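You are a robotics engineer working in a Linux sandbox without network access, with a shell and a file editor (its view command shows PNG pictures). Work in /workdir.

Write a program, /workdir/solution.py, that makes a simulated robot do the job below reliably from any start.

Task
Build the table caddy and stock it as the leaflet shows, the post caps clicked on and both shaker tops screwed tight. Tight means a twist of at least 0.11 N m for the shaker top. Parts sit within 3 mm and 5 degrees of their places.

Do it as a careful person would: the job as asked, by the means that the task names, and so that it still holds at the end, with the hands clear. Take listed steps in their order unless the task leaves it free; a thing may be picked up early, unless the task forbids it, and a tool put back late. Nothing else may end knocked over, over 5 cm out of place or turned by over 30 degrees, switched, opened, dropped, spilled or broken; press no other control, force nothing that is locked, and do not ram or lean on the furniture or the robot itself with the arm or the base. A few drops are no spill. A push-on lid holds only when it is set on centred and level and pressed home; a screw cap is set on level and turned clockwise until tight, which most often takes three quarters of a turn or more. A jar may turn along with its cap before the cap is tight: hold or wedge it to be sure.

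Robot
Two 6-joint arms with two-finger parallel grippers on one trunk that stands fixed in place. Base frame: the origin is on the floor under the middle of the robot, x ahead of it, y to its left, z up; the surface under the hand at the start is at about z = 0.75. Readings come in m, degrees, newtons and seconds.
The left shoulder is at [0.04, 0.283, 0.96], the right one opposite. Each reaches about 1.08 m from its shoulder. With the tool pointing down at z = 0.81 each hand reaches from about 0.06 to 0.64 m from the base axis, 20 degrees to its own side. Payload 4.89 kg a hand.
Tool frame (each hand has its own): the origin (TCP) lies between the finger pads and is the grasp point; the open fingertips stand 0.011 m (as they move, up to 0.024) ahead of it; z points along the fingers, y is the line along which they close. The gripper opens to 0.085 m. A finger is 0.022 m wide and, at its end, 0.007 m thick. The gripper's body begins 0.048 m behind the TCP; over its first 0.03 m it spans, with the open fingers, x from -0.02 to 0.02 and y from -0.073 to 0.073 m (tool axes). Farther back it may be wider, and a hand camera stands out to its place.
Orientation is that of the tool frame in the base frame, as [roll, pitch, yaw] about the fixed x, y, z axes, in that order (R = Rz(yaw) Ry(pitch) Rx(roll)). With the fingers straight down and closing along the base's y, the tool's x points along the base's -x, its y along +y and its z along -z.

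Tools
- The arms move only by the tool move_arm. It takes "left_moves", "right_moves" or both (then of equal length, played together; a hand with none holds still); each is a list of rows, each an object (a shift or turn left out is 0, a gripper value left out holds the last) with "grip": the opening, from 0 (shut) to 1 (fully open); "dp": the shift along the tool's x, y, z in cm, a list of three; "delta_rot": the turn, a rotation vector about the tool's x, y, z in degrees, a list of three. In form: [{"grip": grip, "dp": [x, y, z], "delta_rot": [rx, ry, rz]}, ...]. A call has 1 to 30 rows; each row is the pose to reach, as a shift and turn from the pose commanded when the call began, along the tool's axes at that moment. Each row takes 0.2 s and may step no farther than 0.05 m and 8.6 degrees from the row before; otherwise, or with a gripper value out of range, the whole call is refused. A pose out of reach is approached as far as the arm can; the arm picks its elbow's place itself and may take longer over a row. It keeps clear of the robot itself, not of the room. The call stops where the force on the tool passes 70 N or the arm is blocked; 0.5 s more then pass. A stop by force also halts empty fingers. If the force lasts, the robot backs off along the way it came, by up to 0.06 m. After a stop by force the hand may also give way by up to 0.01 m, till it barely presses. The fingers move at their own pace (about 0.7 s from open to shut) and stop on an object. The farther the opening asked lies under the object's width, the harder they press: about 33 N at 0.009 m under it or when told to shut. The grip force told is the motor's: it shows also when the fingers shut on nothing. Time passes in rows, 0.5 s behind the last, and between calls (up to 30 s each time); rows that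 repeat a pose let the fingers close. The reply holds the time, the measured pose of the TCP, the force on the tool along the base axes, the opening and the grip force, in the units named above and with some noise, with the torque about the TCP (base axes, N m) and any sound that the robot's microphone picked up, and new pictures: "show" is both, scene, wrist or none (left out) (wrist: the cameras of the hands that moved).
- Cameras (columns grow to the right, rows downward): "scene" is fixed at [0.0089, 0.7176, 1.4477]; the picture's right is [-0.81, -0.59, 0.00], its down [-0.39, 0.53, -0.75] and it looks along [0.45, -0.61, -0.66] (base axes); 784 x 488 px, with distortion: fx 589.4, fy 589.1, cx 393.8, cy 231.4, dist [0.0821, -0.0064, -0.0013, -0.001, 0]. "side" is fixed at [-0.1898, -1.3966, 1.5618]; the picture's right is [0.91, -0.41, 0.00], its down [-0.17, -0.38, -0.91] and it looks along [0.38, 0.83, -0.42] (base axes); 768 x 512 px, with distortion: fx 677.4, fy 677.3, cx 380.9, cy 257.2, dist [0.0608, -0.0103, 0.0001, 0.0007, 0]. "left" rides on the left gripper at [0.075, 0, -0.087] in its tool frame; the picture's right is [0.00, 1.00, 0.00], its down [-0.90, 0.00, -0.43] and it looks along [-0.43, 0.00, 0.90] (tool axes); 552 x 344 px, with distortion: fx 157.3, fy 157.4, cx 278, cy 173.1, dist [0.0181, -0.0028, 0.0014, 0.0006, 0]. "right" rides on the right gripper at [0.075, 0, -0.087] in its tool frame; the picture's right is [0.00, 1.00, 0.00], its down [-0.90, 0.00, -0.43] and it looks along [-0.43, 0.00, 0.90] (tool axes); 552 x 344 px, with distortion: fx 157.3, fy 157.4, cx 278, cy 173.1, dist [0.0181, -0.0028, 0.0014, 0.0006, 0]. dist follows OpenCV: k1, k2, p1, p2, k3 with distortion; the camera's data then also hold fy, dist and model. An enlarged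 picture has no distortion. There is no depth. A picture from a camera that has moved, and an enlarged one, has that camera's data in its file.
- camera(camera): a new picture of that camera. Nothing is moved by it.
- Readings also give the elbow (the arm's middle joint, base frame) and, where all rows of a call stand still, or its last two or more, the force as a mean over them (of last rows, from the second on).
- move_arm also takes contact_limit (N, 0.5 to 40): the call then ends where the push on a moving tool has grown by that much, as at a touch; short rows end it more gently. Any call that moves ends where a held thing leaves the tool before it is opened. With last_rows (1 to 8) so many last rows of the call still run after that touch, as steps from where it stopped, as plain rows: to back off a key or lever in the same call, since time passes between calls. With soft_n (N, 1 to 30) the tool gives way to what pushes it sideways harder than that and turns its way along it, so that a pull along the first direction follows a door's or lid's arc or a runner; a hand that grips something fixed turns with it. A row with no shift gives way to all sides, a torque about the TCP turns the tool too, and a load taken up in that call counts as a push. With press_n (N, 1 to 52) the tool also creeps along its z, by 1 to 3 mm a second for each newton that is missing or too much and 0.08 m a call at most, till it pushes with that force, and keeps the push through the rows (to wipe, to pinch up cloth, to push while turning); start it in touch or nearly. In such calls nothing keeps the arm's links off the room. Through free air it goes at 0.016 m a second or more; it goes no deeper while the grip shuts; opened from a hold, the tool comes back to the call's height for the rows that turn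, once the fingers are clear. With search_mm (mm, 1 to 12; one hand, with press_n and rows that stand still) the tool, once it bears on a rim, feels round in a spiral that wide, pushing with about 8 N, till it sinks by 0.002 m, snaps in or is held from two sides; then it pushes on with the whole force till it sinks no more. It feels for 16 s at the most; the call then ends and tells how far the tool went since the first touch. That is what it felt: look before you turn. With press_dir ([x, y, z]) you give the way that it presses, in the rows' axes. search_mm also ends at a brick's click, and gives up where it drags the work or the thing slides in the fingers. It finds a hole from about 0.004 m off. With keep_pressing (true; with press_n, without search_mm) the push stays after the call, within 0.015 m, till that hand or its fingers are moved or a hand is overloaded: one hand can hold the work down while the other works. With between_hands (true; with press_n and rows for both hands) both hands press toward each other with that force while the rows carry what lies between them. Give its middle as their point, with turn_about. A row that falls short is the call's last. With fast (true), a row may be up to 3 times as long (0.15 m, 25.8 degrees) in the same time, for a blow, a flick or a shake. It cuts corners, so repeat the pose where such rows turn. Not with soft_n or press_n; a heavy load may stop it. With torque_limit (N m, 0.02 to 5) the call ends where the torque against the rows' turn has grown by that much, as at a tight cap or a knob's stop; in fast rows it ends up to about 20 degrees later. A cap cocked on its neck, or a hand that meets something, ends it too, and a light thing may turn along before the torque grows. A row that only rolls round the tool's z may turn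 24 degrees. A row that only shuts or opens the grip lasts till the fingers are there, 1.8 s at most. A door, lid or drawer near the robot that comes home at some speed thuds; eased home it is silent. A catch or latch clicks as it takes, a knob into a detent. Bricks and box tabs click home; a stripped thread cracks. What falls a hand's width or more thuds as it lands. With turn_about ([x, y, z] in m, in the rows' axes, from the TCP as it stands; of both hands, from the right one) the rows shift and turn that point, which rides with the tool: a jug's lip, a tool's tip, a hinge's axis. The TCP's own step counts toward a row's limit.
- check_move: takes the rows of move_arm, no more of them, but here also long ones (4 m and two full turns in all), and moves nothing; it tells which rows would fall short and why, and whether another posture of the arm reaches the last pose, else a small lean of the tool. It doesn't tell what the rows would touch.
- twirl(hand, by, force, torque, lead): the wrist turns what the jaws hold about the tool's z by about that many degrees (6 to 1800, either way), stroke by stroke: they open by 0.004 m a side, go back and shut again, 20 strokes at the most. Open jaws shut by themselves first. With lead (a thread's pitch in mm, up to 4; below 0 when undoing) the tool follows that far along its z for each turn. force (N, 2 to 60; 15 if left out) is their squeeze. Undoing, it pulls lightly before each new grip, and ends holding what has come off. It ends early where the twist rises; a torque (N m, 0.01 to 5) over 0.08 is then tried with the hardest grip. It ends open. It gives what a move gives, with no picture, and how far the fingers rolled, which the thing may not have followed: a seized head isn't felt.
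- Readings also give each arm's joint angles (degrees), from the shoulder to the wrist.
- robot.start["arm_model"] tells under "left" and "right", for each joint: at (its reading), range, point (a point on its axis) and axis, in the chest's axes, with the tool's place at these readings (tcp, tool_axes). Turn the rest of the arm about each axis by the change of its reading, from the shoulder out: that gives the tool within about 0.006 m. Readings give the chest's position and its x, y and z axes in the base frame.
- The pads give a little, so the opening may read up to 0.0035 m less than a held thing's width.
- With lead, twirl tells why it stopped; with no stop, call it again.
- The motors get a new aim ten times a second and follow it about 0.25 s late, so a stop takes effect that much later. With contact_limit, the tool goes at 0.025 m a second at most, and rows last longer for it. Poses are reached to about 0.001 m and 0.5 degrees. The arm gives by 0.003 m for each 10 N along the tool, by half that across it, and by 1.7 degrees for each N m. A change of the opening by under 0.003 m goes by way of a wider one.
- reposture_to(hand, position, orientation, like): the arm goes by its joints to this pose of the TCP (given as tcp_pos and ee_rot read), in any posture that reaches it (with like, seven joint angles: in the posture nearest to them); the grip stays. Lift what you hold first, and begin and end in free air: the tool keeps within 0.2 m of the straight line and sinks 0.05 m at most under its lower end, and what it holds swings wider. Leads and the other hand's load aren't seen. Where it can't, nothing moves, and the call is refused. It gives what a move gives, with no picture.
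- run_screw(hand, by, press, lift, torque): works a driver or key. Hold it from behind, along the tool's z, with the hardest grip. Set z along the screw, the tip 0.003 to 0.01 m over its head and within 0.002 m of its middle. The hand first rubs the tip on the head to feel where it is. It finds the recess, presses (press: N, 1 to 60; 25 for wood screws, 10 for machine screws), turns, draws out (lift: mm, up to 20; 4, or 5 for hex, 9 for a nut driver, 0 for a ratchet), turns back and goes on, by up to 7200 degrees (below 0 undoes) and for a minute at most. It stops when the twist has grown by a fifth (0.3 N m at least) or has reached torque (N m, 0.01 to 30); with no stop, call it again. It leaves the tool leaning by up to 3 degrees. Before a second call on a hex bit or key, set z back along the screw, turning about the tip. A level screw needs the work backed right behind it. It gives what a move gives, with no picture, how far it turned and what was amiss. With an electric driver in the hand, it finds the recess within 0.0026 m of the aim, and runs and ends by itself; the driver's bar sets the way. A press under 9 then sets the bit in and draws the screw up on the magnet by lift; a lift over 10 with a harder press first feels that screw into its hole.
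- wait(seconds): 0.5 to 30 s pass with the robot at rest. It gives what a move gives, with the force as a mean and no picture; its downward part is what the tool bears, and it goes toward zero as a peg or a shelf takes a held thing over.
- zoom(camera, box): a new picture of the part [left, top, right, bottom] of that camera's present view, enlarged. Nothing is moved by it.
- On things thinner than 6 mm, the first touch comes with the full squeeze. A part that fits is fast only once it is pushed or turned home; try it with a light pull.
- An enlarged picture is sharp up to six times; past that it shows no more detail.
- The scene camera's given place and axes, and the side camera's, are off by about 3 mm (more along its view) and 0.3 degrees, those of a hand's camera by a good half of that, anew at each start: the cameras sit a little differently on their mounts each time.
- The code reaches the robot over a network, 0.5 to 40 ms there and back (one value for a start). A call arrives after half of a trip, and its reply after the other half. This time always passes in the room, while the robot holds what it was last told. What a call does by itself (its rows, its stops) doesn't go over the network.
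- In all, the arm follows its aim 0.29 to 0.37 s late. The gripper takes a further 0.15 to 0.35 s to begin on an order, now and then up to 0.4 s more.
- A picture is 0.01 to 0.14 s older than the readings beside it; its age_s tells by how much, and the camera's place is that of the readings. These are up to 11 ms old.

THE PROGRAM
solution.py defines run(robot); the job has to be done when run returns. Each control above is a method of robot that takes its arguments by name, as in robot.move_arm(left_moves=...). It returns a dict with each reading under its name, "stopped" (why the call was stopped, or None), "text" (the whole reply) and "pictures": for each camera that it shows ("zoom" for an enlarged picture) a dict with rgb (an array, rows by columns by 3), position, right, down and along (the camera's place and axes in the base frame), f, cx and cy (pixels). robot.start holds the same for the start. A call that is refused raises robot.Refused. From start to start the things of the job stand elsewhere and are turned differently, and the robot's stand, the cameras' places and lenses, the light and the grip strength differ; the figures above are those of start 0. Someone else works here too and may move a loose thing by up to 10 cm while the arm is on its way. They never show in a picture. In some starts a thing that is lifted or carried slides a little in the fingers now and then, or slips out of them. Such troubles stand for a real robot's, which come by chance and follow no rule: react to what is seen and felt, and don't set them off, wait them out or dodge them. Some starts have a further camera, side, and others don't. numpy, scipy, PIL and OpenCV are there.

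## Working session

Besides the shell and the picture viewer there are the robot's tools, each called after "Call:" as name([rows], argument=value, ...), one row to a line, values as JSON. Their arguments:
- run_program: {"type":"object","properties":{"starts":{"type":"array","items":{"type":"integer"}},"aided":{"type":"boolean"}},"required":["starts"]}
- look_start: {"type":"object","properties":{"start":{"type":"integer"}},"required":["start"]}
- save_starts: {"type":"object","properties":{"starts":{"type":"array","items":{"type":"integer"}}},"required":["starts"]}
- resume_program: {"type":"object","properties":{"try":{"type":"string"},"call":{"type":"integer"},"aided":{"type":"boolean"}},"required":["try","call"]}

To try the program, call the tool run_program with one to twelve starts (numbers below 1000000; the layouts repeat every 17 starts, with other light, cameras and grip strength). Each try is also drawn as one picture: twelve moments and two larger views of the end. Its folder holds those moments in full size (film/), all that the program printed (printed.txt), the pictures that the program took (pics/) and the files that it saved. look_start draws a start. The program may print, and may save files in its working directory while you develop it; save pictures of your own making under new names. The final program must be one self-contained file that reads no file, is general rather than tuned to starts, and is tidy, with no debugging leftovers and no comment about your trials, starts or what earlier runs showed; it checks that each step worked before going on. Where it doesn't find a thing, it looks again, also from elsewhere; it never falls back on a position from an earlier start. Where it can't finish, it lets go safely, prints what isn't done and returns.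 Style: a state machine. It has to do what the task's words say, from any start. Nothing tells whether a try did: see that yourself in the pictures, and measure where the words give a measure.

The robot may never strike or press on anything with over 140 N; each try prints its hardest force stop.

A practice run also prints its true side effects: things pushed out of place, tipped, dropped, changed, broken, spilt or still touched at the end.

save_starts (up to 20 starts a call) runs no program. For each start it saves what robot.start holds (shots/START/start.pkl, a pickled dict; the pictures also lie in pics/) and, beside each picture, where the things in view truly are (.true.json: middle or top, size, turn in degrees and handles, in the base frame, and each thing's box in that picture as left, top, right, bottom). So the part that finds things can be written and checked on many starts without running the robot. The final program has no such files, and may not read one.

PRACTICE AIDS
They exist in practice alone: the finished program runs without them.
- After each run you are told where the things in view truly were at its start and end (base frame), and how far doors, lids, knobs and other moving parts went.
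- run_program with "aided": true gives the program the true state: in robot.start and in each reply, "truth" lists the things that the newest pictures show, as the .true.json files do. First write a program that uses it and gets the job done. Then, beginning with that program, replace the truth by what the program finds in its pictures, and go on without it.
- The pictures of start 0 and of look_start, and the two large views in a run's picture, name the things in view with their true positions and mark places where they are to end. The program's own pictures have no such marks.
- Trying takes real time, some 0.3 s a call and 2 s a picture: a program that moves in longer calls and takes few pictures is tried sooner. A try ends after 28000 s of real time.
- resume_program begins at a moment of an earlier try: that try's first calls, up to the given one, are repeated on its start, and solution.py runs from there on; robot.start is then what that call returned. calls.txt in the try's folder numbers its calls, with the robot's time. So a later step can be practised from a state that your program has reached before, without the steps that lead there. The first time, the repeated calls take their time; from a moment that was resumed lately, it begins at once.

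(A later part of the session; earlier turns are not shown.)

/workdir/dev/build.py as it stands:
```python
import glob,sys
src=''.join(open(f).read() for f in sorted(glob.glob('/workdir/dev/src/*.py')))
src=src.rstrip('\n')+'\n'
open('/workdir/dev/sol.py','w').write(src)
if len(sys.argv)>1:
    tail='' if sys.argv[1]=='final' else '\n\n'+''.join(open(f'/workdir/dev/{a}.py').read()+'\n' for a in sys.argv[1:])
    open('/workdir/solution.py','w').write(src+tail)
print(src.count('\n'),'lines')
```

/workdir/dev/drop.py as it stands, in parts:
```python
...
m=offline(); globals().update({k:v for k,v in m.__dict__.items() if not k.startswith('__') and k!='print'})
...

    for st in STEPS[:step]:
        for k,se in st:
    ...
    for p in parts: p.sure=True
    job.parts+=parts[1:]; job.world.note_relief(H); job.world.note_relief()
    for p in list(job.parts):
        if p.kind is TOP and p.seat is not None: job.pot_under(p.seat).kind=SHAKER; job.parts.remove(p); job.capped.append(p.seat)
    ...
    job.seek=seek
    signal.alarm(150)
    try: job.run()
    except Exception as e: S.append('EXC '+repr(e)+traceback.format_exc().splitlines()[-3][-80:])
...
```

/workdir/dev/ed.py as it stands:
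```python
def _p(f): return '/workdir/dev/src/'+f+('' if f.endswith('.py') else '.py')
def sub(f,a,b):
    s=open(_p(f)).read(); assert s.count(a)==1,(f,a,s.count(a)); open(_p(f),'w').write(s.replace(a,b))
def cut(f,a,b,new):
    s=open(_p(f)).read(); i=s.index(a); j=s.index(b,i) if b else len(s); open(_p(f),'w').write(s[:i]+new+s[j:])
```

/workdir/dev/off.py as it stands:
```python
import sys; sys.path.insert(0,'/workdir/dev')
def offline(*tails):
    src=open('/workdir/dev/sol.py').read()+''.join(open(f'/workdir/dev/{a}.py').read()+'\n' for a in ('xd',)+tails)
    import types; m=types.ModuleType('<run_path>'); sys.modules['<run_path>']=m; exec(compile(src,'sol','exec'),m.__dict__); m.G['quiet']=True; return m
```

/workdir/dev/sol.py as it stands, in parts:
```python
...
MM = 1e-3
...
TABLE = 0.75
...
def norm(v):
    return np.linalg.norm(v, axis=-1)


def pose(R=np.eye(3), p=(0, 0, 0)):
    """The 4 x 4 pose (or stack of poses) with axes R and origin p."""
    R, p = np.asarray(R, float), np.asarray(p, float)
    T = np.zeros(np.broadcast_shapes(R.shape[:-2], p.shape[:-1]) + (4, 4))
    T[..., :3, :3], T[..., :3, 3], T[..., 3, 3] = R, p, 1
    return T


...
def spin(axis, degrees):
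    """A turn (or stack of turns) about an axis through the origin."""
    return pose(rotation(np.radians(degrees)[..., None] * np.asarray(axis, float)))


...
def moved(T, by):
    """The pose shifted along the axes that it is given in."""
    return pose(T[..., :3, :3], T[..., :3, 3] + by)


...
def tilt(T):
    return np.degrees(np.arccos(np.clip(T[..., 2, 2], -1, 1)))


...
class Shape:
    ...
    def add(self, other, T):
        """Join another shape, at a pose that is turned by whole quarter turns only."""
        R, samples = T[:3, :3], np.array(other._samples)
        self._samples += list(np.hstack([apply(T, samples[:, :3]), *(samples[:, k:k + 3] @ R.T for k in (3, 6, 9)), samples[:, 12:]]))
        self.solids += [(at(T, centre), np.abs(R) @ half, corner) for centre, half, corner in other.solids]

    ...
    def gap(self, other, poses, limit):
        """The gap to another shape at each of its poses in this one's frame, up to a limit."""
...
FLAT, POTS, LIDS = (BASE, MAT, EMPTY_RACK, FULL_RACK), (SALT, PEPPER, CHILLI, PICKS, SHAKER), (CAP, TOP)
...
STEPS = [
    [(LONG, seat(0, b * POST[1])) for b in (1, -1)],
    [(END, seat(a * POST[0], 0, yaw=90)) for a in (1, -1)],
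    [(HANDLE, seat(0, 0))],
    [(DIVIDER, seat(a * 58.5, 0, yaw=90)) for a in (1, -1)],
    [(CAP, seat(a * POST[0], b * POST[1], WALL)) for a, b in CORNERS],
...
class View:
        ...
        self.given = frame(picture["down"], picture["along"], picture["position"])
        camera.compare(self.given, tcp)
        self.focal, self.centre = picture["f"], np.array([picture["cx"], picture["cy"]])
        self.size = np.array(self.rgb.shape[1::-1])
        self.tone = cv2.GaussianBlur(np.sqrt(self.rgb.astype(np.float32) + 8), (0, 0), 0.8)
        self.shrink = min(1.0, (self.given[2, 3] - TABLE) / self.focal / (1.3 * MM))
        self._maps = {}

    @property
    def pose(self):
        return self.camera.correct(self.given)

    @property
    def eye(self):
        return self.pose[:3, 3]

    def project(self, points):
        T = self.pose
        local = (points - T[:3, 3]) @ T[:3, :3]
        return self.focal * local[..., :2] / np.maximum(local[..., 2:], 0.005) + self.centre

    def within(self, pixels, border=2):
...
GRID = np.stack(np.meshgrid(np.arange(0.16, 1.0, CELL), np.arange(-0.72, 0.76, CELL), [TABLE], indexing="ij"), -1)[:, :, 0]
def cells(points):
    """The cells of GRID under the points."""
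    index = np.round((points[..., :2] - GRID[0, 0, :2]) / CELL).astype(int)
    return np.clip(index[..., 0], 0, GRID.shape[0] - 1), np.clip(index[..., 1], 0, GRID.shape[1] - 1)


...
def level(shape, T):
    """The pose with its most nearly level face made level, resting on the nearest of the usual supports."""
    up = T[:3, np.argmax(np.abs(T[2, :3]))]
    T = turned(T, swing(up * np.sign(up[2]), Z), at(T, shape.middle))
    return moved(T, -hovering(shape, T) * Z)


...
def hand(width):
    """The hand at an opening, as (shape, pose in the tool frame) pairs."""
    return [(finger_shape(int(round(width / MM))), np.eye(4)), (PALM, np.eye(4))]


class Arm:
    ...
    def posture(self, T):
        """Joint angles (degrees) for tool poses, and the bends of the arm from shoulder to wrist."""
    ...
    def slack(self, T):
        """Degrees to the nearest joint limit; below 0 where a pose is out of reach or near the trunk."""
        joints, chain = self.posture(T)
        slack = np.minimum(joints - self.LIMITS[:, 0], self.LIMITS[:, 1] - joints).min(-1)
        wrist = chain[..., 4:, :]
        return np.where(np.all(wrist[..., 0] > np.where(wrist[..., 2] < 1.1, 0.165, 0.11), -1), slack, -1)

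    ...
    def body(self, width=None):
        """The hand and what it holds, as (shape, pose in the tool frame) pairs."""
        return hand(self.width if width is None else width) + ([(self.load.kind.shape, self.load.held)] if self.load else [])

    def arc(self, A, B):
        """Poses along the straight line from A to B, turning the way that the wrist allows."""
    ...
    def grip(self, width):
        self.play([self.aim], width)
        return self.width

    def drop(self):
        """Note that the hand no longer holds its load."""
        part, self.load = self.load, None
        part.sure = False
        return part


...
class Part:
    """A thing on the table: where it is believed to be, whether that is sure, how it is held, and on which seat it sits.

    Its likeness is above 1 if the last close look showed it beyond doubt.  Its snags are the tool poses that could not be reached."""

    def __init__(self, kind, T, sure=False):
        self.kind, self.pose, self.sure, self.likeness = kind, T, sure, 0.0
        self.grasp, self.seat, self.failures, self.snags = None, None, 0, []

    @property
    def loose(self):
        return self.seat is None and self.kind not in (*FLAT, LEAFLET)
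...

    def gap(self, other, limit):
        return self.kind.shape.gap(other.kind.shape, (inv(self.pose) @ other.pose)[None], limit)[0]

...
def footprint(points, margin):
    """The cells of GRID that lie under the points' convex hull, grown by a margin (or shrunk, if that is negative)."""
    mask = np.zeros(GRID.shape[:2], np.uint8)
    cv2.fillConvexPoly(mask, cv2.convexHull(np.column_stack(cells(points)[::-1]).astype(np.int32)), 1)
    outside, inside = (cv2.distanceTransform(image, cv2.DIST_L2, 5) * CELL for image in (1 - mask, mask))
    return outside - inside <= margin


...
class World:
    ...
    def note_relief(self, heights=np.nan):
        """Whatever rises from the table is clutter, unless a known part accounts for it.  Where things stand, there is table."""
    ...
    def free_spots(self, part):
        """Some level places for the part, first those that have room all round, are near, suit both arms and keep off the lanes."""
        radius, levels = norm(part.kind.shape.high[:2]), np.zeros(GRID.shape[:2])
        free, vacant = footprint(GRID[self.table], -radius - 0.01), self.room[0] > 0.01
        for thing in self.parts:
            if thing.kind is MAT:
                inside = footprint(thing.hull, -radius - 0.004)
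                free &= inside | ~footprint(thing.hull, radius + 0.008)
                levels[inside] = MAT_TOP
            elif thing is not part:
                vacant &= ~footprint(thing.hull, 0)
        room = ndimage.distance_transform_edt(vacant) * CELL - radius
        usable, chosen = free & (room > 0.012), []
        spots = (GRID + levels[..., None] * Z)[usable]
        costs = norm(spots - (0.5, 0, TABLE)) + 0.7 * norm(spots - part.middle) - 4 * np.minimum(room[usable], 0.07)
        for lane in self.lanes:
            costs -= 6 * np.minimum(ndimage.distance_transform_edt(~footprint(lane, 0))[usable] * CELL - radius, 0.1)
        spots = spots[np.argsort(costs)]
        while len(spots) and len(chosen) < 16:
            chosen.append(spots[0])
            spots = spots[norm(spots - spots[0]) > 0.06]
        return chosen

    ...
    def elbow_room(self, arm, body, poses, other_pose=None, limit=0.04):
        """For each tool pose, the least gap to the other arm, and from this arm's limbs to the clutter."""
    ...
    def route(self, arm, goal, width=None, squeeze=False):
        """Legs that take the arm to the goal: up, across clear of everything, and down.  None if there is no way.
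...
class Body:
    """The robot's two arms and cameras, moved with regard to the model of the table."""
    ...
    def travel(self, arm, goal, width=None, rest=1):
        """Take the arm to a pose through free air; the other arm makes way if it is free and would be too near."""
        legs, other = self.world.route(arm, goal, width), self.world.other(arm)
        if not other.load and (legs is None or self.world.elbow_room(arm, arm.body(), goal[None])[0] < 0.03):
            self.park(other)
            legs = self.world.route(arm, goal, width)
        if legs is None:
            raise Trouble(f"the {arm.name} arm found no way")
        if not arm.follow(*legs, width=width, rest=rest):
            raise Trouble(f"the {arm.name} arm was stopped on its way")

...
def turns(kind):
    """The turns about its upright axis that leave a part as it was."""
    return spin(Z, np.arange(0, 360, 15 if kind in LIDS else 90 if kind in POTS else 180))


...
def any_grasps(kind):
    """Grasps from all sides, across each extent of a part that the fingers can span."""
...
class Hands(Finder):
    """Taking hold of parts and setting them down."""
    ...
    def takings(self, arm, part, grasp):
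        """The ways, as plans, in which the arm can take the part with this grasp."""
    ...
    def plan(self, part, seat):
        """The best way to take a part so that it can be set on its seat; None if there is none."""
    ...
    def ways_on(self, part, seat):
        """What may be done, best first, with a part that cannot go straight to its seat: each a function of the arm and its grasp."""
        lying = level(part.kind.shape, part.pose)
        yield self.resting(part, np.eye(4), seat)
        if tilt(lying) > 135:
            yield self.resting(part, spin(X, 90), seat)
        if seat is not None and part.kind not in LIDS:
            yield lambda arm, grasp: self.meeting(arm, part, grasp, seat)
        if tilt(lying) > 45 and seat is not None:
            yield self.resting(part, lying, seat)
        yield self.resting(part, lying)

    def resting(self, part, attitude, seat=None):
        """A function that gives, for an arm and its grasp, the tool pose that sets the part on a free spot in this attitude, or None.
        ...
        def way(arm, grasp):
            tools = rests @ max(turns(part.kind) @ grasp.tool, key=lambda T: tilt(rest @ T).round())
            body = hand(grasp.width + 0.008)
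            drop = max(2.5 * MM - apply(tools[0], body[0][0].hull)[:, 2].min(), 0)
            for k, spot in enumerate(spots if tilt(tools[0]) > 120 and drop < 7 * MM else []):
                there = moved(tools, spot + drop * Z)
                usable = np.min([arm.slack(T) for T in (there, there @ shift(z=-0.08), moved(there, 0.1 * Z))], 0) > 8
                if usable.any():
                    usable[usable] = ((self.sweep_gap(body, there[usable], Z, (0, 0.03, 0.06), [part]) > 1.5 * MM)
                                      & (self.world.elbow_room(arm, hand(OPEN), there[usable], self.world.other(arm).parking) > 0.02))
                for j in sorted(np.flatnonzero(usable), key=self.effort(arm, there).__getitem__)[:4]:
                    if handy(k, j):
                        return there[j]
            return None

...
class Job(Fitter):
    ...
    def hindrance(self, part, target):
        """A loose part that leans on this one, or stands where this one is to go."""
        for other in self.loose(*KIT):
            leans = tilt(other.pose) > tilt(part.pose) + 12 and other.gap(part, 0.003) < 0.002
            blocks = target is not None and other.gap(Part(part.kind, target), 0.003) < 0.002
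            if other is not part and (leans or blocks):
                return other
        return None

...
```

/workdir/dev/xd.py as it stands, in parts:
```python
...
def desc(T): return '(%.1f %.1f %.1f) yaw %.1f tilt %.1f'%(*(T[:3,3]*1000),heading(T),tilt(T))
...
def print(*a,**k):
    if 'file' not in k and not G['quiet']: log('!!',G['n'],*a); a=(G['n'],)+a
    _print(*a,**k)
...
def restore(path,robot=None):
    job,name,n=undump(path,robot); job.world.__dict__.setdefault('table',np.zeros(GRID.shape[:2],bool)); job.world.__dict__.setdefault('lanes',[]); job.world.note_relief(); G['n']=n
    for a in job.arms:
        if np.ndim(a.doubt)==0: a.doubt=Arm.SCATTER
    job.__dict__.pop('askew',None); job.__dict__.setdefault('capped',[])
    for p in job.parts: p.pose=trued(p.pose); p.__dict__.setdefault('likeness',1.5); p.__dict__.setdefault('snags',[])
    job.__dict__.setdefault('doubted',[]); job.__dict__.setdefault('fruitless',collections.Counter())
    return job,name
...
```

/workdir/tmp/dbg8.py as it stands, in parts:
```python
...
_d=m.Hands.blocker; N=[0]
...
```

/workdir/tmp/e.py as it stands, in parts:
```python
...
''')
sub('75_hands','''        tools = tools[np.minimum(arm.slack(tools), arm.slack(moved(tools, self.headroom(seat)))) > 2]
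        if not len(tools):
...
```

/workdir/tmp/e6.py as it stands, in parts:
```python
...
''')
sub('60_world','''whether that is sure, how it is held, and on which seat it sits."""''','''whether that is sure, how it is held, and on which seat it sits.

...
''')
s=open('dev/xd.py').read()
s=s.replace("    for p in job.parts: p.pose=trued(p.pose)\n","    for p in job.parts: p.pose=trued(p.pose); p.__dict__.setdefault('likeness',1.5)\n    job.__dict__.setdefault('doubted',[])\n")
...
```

```bash
cd /workdir; cat tmp/d0.txt tmp/d1.txt | grep "cap\|top" | cut -c1-170 | awk '{print}' | sort -k6,6n | awk 'NR%2==0' | head -30; timeout 300 python3 dev/drop.py "[36]" v 2>&1 | grep "seize\|==" | head -20
```

```text
104 L11  shaker top tilt 0 (491 -267): shak:r4 arc120 DONE | 38s 4 cpu
112 L3  post cap tilt 0 (394 -152): post:r3 post:r3 DONE | 59s 3 cpu
116 L4  post cap tilt 0 (457 235): post:r3 post:r3 post:l3 DONE | 87s 10 cpu
126 L5  post cap tilt 0 (683 -137): post:r3 post:r4 DONE | 59s 2 cpu
139 L7  post cap tilt 0 (405 -50): post:r5 post:r3 DONE | 55s 4 cpu
144 L5  shaker top tilt 0 (404 4): shak:r4 arc120 DONE | 37s 2 cpu
21 L5  shaker top tilt 0 (569 -179): shak:r4 arc120 napk:r1 ->(652 8) shak:r4 arc120 DONE | 91s 11 cpu
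28 L11  shaker top tilt 0 (419 -234): shak:r4 arc120 shak:r4 arc120 DONE | 71s 3 cpu
3 L13  post cap tilt 0 (615 -256): post:l3 post:r4 DONE | 56s 4 cpu
34 L1  post cap tilt 0 (444 -468): post:r3 DONE | 30s 3 cpu
36 L6 FAIL post cap tilt 90 (366 -69): post:r3 post:r2 ->(412 -4) post:r1 ->(412 -4) post:r1 ->(412 -4) post:r1 ->(412 -4) post:r1 ->(412 -4) post:r1 ->(412 -4) post:r1 -
114 L2  shaker top tilt 90 (447 211): shak:l1 ->(432 188) shak:r3 ->(524 -16) shak:r4 arc120 DONE | 82s 11 cpu
120 L5  shaker top tilt 90 (409 -48): shak:l2 ->(428 -108) shak:r4 arc120 DONE | 65s 8 cpu
136 L16  post cap tilt 90 (566 47): post:r3 post:r3 ->(596 44) post:l3 [the left arm found no way.] post:r3 ->(596 -16) post:r3 DONE | 113s 34 cpu
141 L6  shaker top tilt 90 (359 -216): shak:l2 ->(380 -140) shak:r3 arc120 DONE | 61s 7 cpu
146 L14  shaker top tilt 90 (565 -49): shak:r3 ->(464 136) shak:l2 ->(464 136) shak:l4 arc120 DONE | 86s 12 cpu
18 L15  post cap tilt 90 (413 -54): post:r3 post:r2 ->(576 -280) post:r2 ->(580 -280) post:r3 DONE | 102s 68 cpu
22 L13  post cap tilt 90 (467 -297): post:r2 ->(464 -284) post:r2 ->(460 -148) post:r3 DONE | 70s 15 cpu
32 L14  post cap tilt 90 (421 60): post:r2 ->(480 180) post:l2 ->(472 120) post:l3 DONE | 83s 21 cpu
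8 L12  post cap tilt 90 (459 -139): post:r3 post:r3 chil:r1 ->(656 -40) post:r2 ->(400 -88) post:r2 ->(400 -88) post:r3 DONE | 146s 21 cpu
11 L2  post cap tilt 180 (541 -159): post:r2 ->(456 -132) post:l4 ->(520 -16) post:r3 DONE | 85s 12 cpu
124 L14  shaker top tilt 180 (482 -242): shak:r4 arc120 shak:r2 ->(472 196) shak:l1 ->(464 136) shak:l4 arc120 DONE | 125s 37 cpu
127 L8  post cap tilt 180 (621 -67): post:r4 post:r2 ->(500 -132) post:r2 ->(420 -200) post:r2 ->(420 -200) post:r3 DONE | 126s 17 cpu
2 L14  post cap tilt 180 (570 -116): post:r3 post:r2 ->(472 120) post:l3 ->(480 180) post:l2 ->(472 120) post:l3 DONE | 133s 30 cpu
== 0 choose 0s real 1 cpu 1 
== 0 take 0s real 1 cpu 1 post cap
 > seize post cap right cost 2.9 open 38 tool (314.9 -139.3 780.6) yaw 163.5 tilt 180.0 grasp (0.0 0.0 30.7) yaw 180.0 tilt 180.0
== 5 carry 11s real 1 cpu 2 post cap
== 7 fit 16s real 1 cpu 2 post cap
== 16 choose 28s real 2 cpu 2 post cap
== 16 take 28s real 2 cpu 2 post cap
 > seize post cap right cost 1.5 open 38 tool (367.5 -68.9 790.1) yaw -176.0 tilt 180.0 grasp (20.2 0.0 5.4) yaw 180.0 tilt 90.0
== 21 carry 37s real 6 cpu 7 post cap
== 25 choose 44s real 6 cpu 7 post cap
== 25 take 44s real 6 cpu 7 post cap
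 > seize post cap right cost 1.3 open 38 tool (413.5 -3.0 784.8) yaw -146.0 tilt 180.0 grasp (-22.9 0.0 5.4) yaw 151.1 tilt 90.0
== 31 carry 56s real 10 cpu 11 post cap
== 35 choose 62s real 11 cpu 11 post cap
== 35 take 62s real 11 cpu 11 post cap
 > seize post cap right cost 1.3 open 38 tool (413.5 -3.0 784.8) yaw -146.0 tilt 180.0 grasp (22.9 0.0 5.4) yaw 180.0 tilt 90.0
== 41 carry 73s real 15 cpu 15 post cap
== 45 choose 79s real 15 cpu 16 post cap
== 45 take 79s real 15 cpu 16 post cap
 > seize post cap right cost 1.3 open 38 tool (413.5 -3.0 784.8) yaw -146.0 tilt 180.0 grasp (22.9 0.0 5.4) yaw 180.0 tilt 90.0
```

```bash
cd /workdir; cat > tmp/t21.py <<'E'
import sys
s=open('dev/drop.py').read()
s=s.replace("    signal.alarm(150)\n","""    _d=m.Hands.detour; cnt=[0]
    def det(self,part,seat=None):
        cnt[0]+=1
        if cnt[0]<2: return _d(self,part,seat)
        print('AT',desc(part.pose),'base',desc(self.base.pose)); print('spots',[tuple((p[:2]*1e3).round().astype(int).tolist()) for p in self.world.free_spots(part)])
        plans = [plan for grasp in any_grasps(part.kind) if (part.pose @ turns(part.kind) @ grasp.tool)[:, 2, 2].min() < -0.6 for arm in self.arms for plan in self.takings(arm, part, grasp) if tilt(plan.tool) > 125]
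        seen=set(); w1=self.resting(part,np.eye(4),seat); w2=self.resting(part,np.eye(4))
        for p in plans:
            key=(p.arm.name,id(p.grasp))
            if key in seen: continue
            seen.add(key)
            if tilt(p.grasp.tool)>100: print(p.arm.name,'tooltilt %.0f'%tilt(p.tool),'grasp',desc(p.grasp.tool),w1(p.arm,p.grasp) is not None,w2(p.arm,p.grasp) is not None)
        img=np.zeros((*GRID.shape[:2],3),np.uint8); img[footprint(GRID[self.world.table],0)]=60; img[self.world.clutter>0]=(0,0,255)
        for q in self.parts: img[footprint(q.hull,0)&~footprint(q.hull,-.004)]=(255,255,255) if q.kind in FLAT else (0,255,0)
        for p in self.world.free_spots(part): img[cells(p[None])]=(255,255,0)
        cv2.imwrite('tmp/a.png',cv2.resize(img[::-1,::-1],None,fx=3,fy=3,interpolation=0))
        raise SystemExit
    m.Hands.detour=det
""")
exec(s)
E
timeout 300 python3 tmp/t21.py "[36]" | cut -c1-220
```

```text
AT (418.0 0.1 762.0) yaw 22.6 tilt 90.0 base (486.4 136.8 746.4) yaw -41.0 tilt 0.0
spots [(412, -4), (380, -56), (364, 32), (472, -4), (384, -116), (440, -60), (420, 56), (416, -168), (524, -52), (616, 8), (352, 92), (408, -228), (632, 208), (628, -52), (644, 64), (572, 228)]
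left tooltilt 135 grasp (14.3 0.0 19.7) yaw 180.0 tilt 135.0 False False
left tooltilt 135 grasp (14.3 0.0 19.7) yaw 0.0 tilt 135.0 False False
left tooltilt 157 grasp (21.1 0.0 14.1) yaw 180.0 tilt 112.5 False False
right tooltilt 157 grasp (21.1 0.0 14.1) yaw 180.0 tilt 112.5 False False
left tooltilt 157 grasp (21.1 0.0 14.1) yaw 0.0 tilt 112.5 False False
left tooltilt 157 grasp (18.6 0.0 13.1) yaw 180.0 tilt 112.5 False False
right tooltilt 157 grasp (18.6 0.0 13.1) yaw 180.0 tilt 112.5 False False
left tooltilt 157 grasp (18.6 0.0 13.1) yaw 0.0 tilt 112.5 False False
left tooltilt 157 grasp (-21.1 0.0 14.1) yaw 180.0 tilt 112.5 False False
left tooltilt 157 grasp (-21.1 0.0 14.1) yaw 0.0 tilt 112.5 False False
right tooltilt 157 grasp (-21.1 0.0 14.1) yaw 0.0 tilt 112.5 False False
left tooltilt 157 grasp (-18.6 0.0 13.1) yaw 180.0 tilt 112.5 False False
left tooltilt 157 grasp (-18.6 0.0 13.1) yaw 0.0 tilt 112.5 False False
right tooltilt 157 grasp (-18.6 0.0 13.1) yaw 0.0 tilt 112.5 False False
left tooltilt 135 grasp (-14.3 0.0 19.7) yaw 180.0 tilt 135.0 False False
left tooltilt 135 grasp (-14.3 0.0 19.7) yaw 0.0 tilt 135.0 False False
```

View /workdir/tmp/a.png

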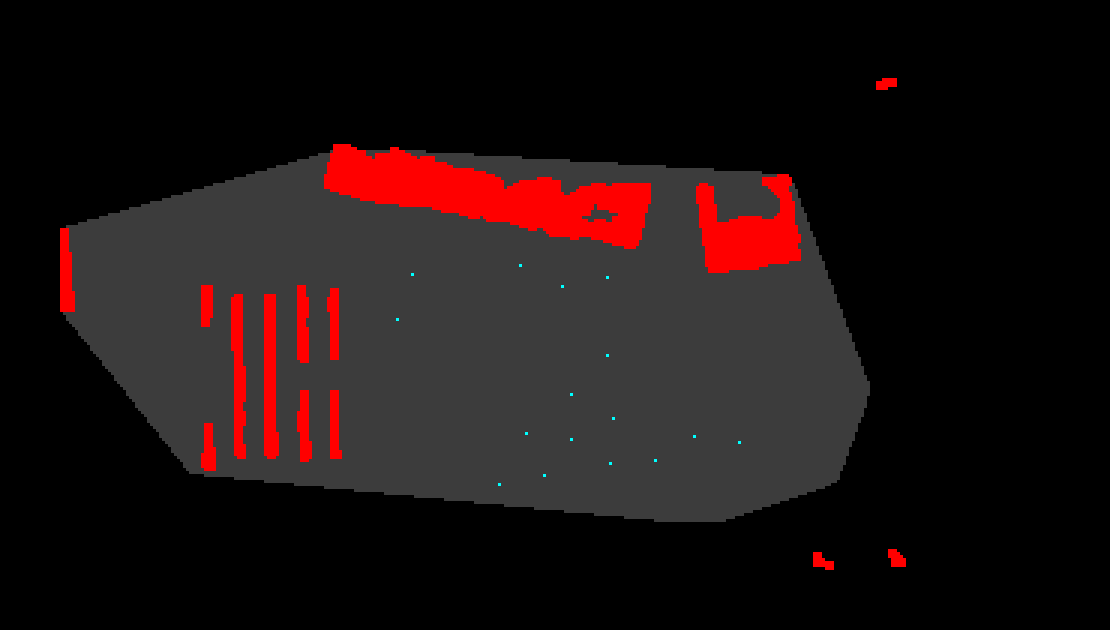

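```bash
cd /workdir; python3 - <<'E'
import sys; sys.path.insert(0,'dev')
from ed import *
sub('75_hands','drop < 7 * MM','drop < 8 * MM')
sub('75_hands','''        part.sure = False

    def hand_over''','''        part.stays.append(part.middle)
        part.sure = False

    def hand_over''')
sub('60_world','''Its snags are the tool poses that could not be reached."""''','''Its snags are the tool poses that could not be reached,
    its stays the places where it has been put down."""''')
sub('60_world','''self.grasp, self.seat, self.failures, self.snags = None, None, 0, []''','''self.grasp, self.seat, self.failures, self.snags, self.stays = None, None, 0, [], []''')
sub('60_world','''        room = ndimage.distance_transform_edt(vacant)''','''        for stay in part.stays[:-1]:
            free &= norm((GRID - stay)[..., :2]) > 0.05
        room = ndimage.distance_transform_edt(vacant)''')
s=open('dev/xd.py').read().replace("p.__dict__.setdefault('snags',[])","p.__dict__.setdefault('snags',[]); p.__dict__.setdefault('stays',[])"); open('dev/xd.py','w').write(s)
s=open('dev/drop.py').read()
s=s.replace("    for st in STEPS[:step]:","    job.base.pose[2,3]=TABLE; job.parts+=parts[1:]\n    for p in parts: p.sure=True\n    job.world.note_relief(H)\n    for st in STEPS[:step]:").replace("    job.parts+=parts[1:]; job.world.note_relief(H); job.world.note_relief()\n","    job.world.note_relief()\n")
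open('dev/drop.py','w').write(s)
E
python3 dev/build.py; export OMP_NUM_THREADS=1 OPENBLAS_NUM_THREADS=1; (timeout 400 python3 dev/drop.py "[36,143]" | cut -c1-250 &) ; timeout 300 python3 tmp/t21.py "[29]" | cut -c1-250 | head -12;  timeout 200 python3 dev/drop.py "[29]" v | grep "seize\|L15" | cut -c1-200; wait
```

```text
2399 lines
AT (408.0 -52.0 764.3) yaw -128.2 tilt 180.0 base (535.2 84.9 750.0) yaw -94.0 tilt 0.0
spots [(408, -52), (544, -100), (416, 84), (408, -112), (548, -160), (408, -184), (660, -16), (420, 144), (664, 44), (576, -280), (556, -220), (424, 204), (652, 104), (520, -304), (676, -76), (436, -240)]
36 L6  post cap tilt 90 (366 -69): post:r3 post:r2 ->(412 -4) post:l5 ->(412 -4) post:r3 DONE | 103s 16 cpu
143 L15 FAIL post cap tilt 180 (416 -182): post:r3 post:r1 ->(408 -52) post:l2 ->(408 -52) post:r2 ->(416 84) post:l1 ->(416 84) post:l1 ->(420 136) EXC SystemError('hang')    def hang(*a): raise SystemError('hang') | 143s 150 cpu
 > seize post cap right cost 1.5 open 38 tool (425.5 -37.5 779.1) yaw -128.2 tilt 180.0 grasp (0.0 0.0 -14.8) yaw 0.0 tilt 0.0
 > seize post cap right cost 1.3 open 38 tool (408.0 -52.0 779.1) yaw -98.2 tilt 180.0 grasp (0.0 0.0 -14.8) yaw 0.0 tilt 0.0
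 > seize post cap right cost 1.3 open 38 tool (408.0 -52.0 779.1) yaw -98.2 tilt 180.0 grasp (0.0 0.0 -14.8) yaw 0.0 tilt 0.0
 > seize post cap left cost 1.4 open 38 tool (416.0 84.0 779.1) yaw -173.2 tilt 180.0 grasp (0.0 0.0 -14.8) yaw 180.0 tilt 0.0
 > seize post cap left cost 1.3 open 38 tool (416.0 84.0 779.1) yaw -143.2 tilt 180.0 grasp (0.0 0.0 -14.8) yaw 0.0 tilt 0.0
29 L15 FAIL post cap tilt 180 (425 -37): post:r1 ->(408 -52) post:r1 ->(408 -52) post:r1 ->(416 84) post:l1 ->(416 84) post:l1 ->(420 136) EXC SystemError('hang')    def hang(*a): raise SystemError('h
```

```bash
cd /workdir; sed -i 's/if tilt(p.grasp.tool)>100: print/if 30<tilt(p.grasp.tool): print/; s/w1=self.resting(part,np.eye(4),seat); w2=self.resting(part,np.eye(4))/w1=self.resting(part,spin(X,90),seat); w2=self.resting(part,spin(X,90))/' tmp/t21.py; sed -i 's/^        img=np.zeros/        print([(q.kind.name,(q.middle*1e3).round().tolist()) for q in self.parts if q.seat is None], self.world.corner()); img=np.zeros/' tmp/t21.py;  timeout 300 python3 tmp/t21.py "[29]" | cut -c1-650 | head -12
```

```text
AT (408.0 -52.0 764.3) yaw -128.2 tilt 180.0 base (535.2 84.9 750.0) yaw -94.0 tilt 0.0
spots [(408, -52), (544, -100), (416, 84), (408, -112), (548, -160), (408, -184), (660, -16), (420, 144), (664, 44), (576, -280), (556, -220), (424, 204), (652, 104), (520, -304), (676, -76), (436, -240)]
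left tooltilt 135 grasp (17.4 0.0 -12.0) yaw 0.0 tilt 45.0 False True
right tooltilt 135 grasp (17.4 0.0 -12.0) yaw 0.0 tilt 45.0 False True
left tooltilt 135 grasp (17.4 0.0 -12.0) yaw 180.0 tilt 45.0 False True
right tooltilt 135 grasp (17.4 0.0 -12.0) yaw 180.0 tilt 45.0 False True
left tooltilt 135 grasp (-17.4 0.0 -12.0) yaw 0.0 tilt 45.0 False True
right tooltilt 135 grasp (-17.4 0.0 -12.0) yaw 0.0 tilt 45.0 False True
left tooltilt 135 grasp (-17.4 0.0 -12.0) yaw 180.0 tilt 45.0 False True
right tooltilt 135 grasp (-17.4 0.0 -12.0) yaw 180.0 tilt 45.0 False True
[('base', [535.0, 85.0, 790.0]), ('rack', [552.0, 366.0, 761.0]), ('mat', [519.0, -210.0, 752.0]), ('sugar carton', [405.0, -317.0, 792.0]), ('napkin wad', [624.0, -145.0, 810.0]), ('chilli pot', [465.0, -124.0, 796.0]), ('toothpick pot', [476.0, -387.0, 790.0]), ('salt pot', [665.0, 176.0, 789.0]), ('pepper pot', [484.0, -213.0, 797.0]), ('shaker top', [628.0, -376.0, 758.0]), ('shaker top', [400.0, 16.0, 758.0]), ('post cap', [408.0, -52.0, 757.0])] (0.92, np.float64(0.716153586495975))
```

```bash
cd /workdir; python3 - <<'E'
import sys; sys.path.insert(0,'dev')
from ed import *
sub('75_hands','''            yield self.resting(part, spin(X, 90), seat)
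''','''            yield self.resting(part, spin(X, 90), seat)
            yield self.resting(part, spin(X, 90))
''')
E
python3 dev/build.py; export OMP_NUM_THREADS=1 OPENBLAS_NUM_THREADS=1; sed -i 's/signal.alarm(150)/signal.alarm(250)/' dev/drop.py; sed -i 's/signal.alarm(150)/signal.alarm(250)/g' tmp/t21.py; (timeout 500 python3 dev/drop.py "[143,136,6,25]" | cut -c1-250 &) ; timeout 500 python3 dev/drop.py "[29]" | cut -c1-250; timeout 400 python3 dev/drop.py "range(200,230)" | grep "FAIL\|\[" | cut -c1-250; wait
```

```text
2400 lines
29 L15 FAIL post cap tilt 180 (425 -37): post:l3 ->(408 -52) post:l1 ->(576 -280) post:r5 [the right arm found no way.] post:r5 [the right arm found no way.] post:r5 [the right arm found no way.] post:r5 [the right arm found no way.] post:r6 [the rig
143 L15  post cap tilt 180 (416 -182): post:r3 post:l2 ->(408 -52) post:l1 ->(576 -280) post:r5 DONE | 116s 72 cpu
136 L16  post cap tilt 90 (566 47): post:r3 post:r3 ->(596 44) post:l4 ->(600 -76) post:r3 DONE | 115s 25 cpu
6 L7 FAIL pepper pot tilt 90 (424 -15): [the hand cannot get at the pepper pot.] EXC SystemError('seek pepper pot')    def seek(kind,near=None): raise SystemError('seek '+kind.name) | 3s 4 cpu
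25 L8 FAIL post cap tilt 90 (612 117): [the hand cannot get at the post cap.] EXC SystemError('seek post cap')    def seek(kind,near=None): raise SystemError('seek '+kind.name) | 3s 7 cpu
207 L1 FAIL post cap tilt 90 (359 -311): post:r3 post:r3 [the post cap has been tried too often.] | 66s 40 cpu
```

```bash
cd /workdir; cat > tmp/t22.py <<'E'
import sys
s=open('dev/drop.py').read()
s=s.replace("    signal.alarm(250)\n","""    _t=m.Body.travel
    def tr(self,arm,goal,width=None,rest=1):
        try: return _t(self,arm,goal,width,rest)
        except Trouble:
            W=self.world; body=arm.body(width); start=arm.aim; L=[a.load for a in self.arms]
            print('start',desc(start),arm.posture(start)[0].round(),'goal',desc(goal), arm.posture(goal)[0].round(), arm.slack(goal), W.gap(body,goal[None],L), W.elbow_room(arm,body,goal[None]))
            for height in [0,*np.arange(0.88,1.2,0.08)]:
                up, over = (moved(T, Z * max(height - T[2, 3], 0)) for T in (start, goal))
                print('%.2f'%height,['slack %.1f gap %.3f elbow %.3f'%(arm.slack(leg).min(),W.gap(body,leg,L).min(),W.elbow_room(arm,body,leg).min()) for leg in (arm.arc(start,up),arm.arc(up,over),arm.arc(over,goal))])
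            raise SystemExit
    m.Body.travel=tr
""")
exec(s)
E
export OMP_NUM_THREADS=1 OPENBLAS_NUM_THREADS=1; (timeout 300 python3 tmp/t22.py "[29]" | cut -c1-250 &); timeout 300 python3 dev/drop.py "[207]" v | grep "seize\|==\|L1" | tail -8 | cut -c1-200; sleep 45
```

```text
== 30 take 58s real 33 cpu 33 post cap
== 30 take 58s real 37 cpu 37 pepper pot
== 30 take 58s real 37 cpu 37 post cap
== 30 take 58s real 41 cpu 41 pepper pot
== 30 take 58s real 41 cpu 41 post cap
== 30 recover 58s real 41 cpu 41 post cap
== 34 stop 61s real 41 cpu 41 post cap
207 L1 FAIL post cap tilt 90 (359 -311): post:r3 post:r3 [the post cap has been tried too often.] | 66s 41 cpu
```

```bash
cd /workdir; export OMP_NUM_THREADS=1 OPENBLAS_NUM_THREADS=1; timeout 400 python3 tmp/t22.py "[29]" | cut -c1-250; sed -n 1,124p dev/src/10_geom.py | grep -n "^def \|^[A-Z]" ; grep -n -A14 "^def level" dev/src/*.py | cut -d- -f3- | head -20
```

```text
start (701.8 -349.5 1017.7) yaw 150.0 tilt 180.0 [ -6.  21.  83. 104.  90.  24.] goal (576.0 -372.9 804.7) yaw 90.0 tilt 110.0 [-33.  37. 109.  90.  38.  27.] 10.375453113515547 [0.02] [0.04]
0.00 ['slack 59.0 gap 0.030 elbow 0.040', 'slack 10.4 gap 0.016 elbow 0.040', 'slack 10.4 gap 0.016 elbow 0.040']
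0.88 ['slack 59.0 gap 0.030 elbow 0.040', 'slack 10.4 gap 0.030 elbow 0.040', 'slack 10.4 gap 0.016 elbow 0.040']
0.96 ['slack 59.0 gap 0.030 elbow 0.040', 'slack 10.4 gap 0.030 elbow 0.040', 'slack 10.4 gap 0.016 elbow 0.040']
1.04 ['slack 58.3 gap 0.030 elbow 0.040', 'slack 10.4 gap 0.030 elbow 0.040', 'slack 10.4 gap 0.016 elbow 0.040']
1.12 ['slack 52.7 gap 0.030 elbow 0.040', 'slack 10.4 gap 0.030 elbow 0.040', 'slack 10.4 gap 0.016 elbow 0.040']
3:The program is a state machine (class Job).  It finds every part by fitting a
6:Lengths are in metres, except in the drawings of the shapes, which are in mm.
19:MM = 1e-3
20:X, Y, Z = np.eye(3)
21:TABLE = 0.75
30:def unit(v):
35:def norm(v):
39:def pose(R=np.eye(3), p=(0, 0, 0)):
47:def shift(x=0.0, y=0.0, z=0.0):
51:def rotation(rotvec):
55:def spin(axis, degrees):
60:def inv(T):
65:def apply(T, points):
70:def at(T, point):
74:def moved(T, by):
79:def turned(T, rotvec, about):
85:def trued(T):
90:def turn_between(A, B):
95:def angle_between(A, B):
99:def blend(A, B, share):
104:def swing(a, b):
110:def tilt(T):
114:def heading(T):
118:def frame(y, z, origin):
123:DOWN = pose(np.diag([-1.0, 1.0, -1.0]))
dev/src/45_find.py:156:def level(shape, T):
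    """The pose with its most nearly level face made level, resting on the nearest of the usual supports."""
    up = T[:3, np.argmax(np.abs(T[2, :3]))]
    T = turned(T, swing(up * np.sign(up[2]), Z), at(T, shape.middle))
    return moved(T, -hovering(shape, T) * Z)


def pierced(T, views):
    """For a shaker top at a pose: 1 if its middle hole shows, -1 if it should but does not, 0 if it is turned away."""
    crown, ring = TOP.shape.high * Z, at(spin(Z, np.arange(0, 360, 45)), MM * X)
    shows = []
    for view in views:
        if T[:3, 2] @ unit(view.eye - at(T, crown)) > 0.7:
            pixels = view.project(apply(T, crown + np.stack([0.6 * ring, 3.5 * ring])))
            hole, around = cv2.remap(view.tone, pixels.astype(np.float32), None, cv2.INTER_LINEAR).mean(-1)
```

```bash
cd /workdir; python3 - <<'E'
import sys; sys.path.insert(0,'dev')
from ed import *
sub('65_moves','''        legs, other = self.world.route(arm, goal, width), self.world.other(arm)
        if not other.load and (legs''','''        if width and self.world.gap(hand(arm.width), goal[None])[0] < 0.012:
            arm.grip(width)
        legs, other = self.world.route(arm, goal, width), self.world.other(arm)
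        if not other.load and (legs''')
sub('60_world','''    def gap(self, other, limit):''','''    @property
    def slant(self):
        """Degrees from standing or lying level."""
        return abs((tilt(self.pose) + 45) % 90 - 45)

    def gap(self, other, limit):''')
sub('90_job','leans = tilt(other.pose) > tilt(part.pose) + 12 and','leans = other.slant > part.slant + 12 and')
E
python3 dev/build.py xd; export OMP_NUM_THREADS=1 OPENBLAS_NUM_THREADS=1; (timeout 500 python3 dev/fake.py "[2,3,6,11]" | cut -c1-330 &); timeout 300 python3 dev/drop.py "[207,29]" | cut -c1-250; timeout 250 python3 dev/fake.py "[13,16]" | cut -c1-330; wait
```

```text
2407 lines
207 L1  post cap tilt 90 (359 -311): post:r3 post:r3 pepp:r2 ->(564 -84) post:r2 ->(448 -428) post:r2 ->(364 -336) post:r3 DONE | 148s 52 cpu
29 L15  post cap tilt 180 (425 -37): post:l3 ->(408 -52) post:l1 ->(576 -280) post:r5 DONE | 85s 84 cpu
The caddy is built and stocked.
2 long:l3 long:l4 end:l3 end:l3 hand:l3 divi:l3 divi:l3 post:l3 post:l5 post:l3 post:r3 ->(520 -16) post:r3 pepp:l4 salt:l6 chil:l6 toot:r4 shak:l4 arc120 shak:r4 arc120 suga:r5 napk:r5 | 829s sim, 178 zooms, 35 cpu
The caddy is built and stocked.
3 long:l3 long:l4 end:l3 end:l3 hand:l3 divi:l3 divi:l3 post:r3 post:l3 post:r3 post:r3 salt:r4 chil:r4 pepp:r4 toot:r4 shak:r4 arc120 shak:r5 ->(456 -216) shak:r4 arc120 suga:r5 napk:r5 | 842s sim, 179 zooms, 40 cpu
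The caddy is built and stocked.
6 long:l3 long:l4 end:l3 end:l3 hand:l3 divi:l4 divi:l3 post:r3 post:r3 post:r3 post:r3 salt:r4 chil:r4 pepp:r4 toot:r4 shak:r4 arc120 shak:r4 ->(380 -140) shak:r4 arc120 suga:r5 napk:r5 | 835s sim, 179 zooms, 31 cpu
The caddy is built and stocked.
11 long:l3 long:l5 end:l3 end:l3 hand:l3 divi:l3 divi:l3 post:l3 post:l5 post:r3 post:r3 salt:r4 chil:r4 pepp:r4 toot:r4 shak:r4 ->(424 -68) shak:r4 arc120 shak:r3 arc120 suga:r5 napk:r5 | 807s sim, 179 zooms, 34 cpu
The caddy is built and stocked.
13 long:l3 long:l5 end:l3 end:l3 hand:l3 divi:l4 divi:l3 post:r3 post:r4 post:r3 post:l3 chil:r2 ->(568 -308) salt:l4 pepp:r4 toot:r4 chil:l6 shak:r4 arc120 shak:r4 arc120 suga:r2 ->(528 -136) suga:r5 napk:r5 | 859s sim, 183 zooms, 39 cpu
The caddy is built and stocked.
16 long:l3 long:l4 end:l3 end:l3 hand:l3 divi:l3 divi:l3 salt:r1 ->(596 80) post:r3 post:r3 post:r3 napk:r1 ->(604 -104) post:r3 ->(400 -128) post:r2 ->(464 -80) post:r3 chil:r4 pepp:l4 toot:r4 salt:l4 shak:r5 arc120 shak:r4 arc120 suga:l5 napk:r5 | 905s sim, 193 zooms, 61 cpu
```

```bash
cd /workdir; export OMP_NUM_THREADS=1 OPENBLAS_NUM_THREADS=1; cp dev/sol.py tmp/sol_054.py; nohup sh -c 'STEPS="[0,1,2,3,3,7,8]" nice -n 19 timeout 1200 python3 dev/drop.py "range(300,400)" > tmp/d2.txt 2>&1; nice -n 19 timeout 1500 python3 dev/drop.py "range(400,600)" > tmp/d3.txt 2>&1' > /dev/null 2>&1 &
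```

```text
(no output)
```

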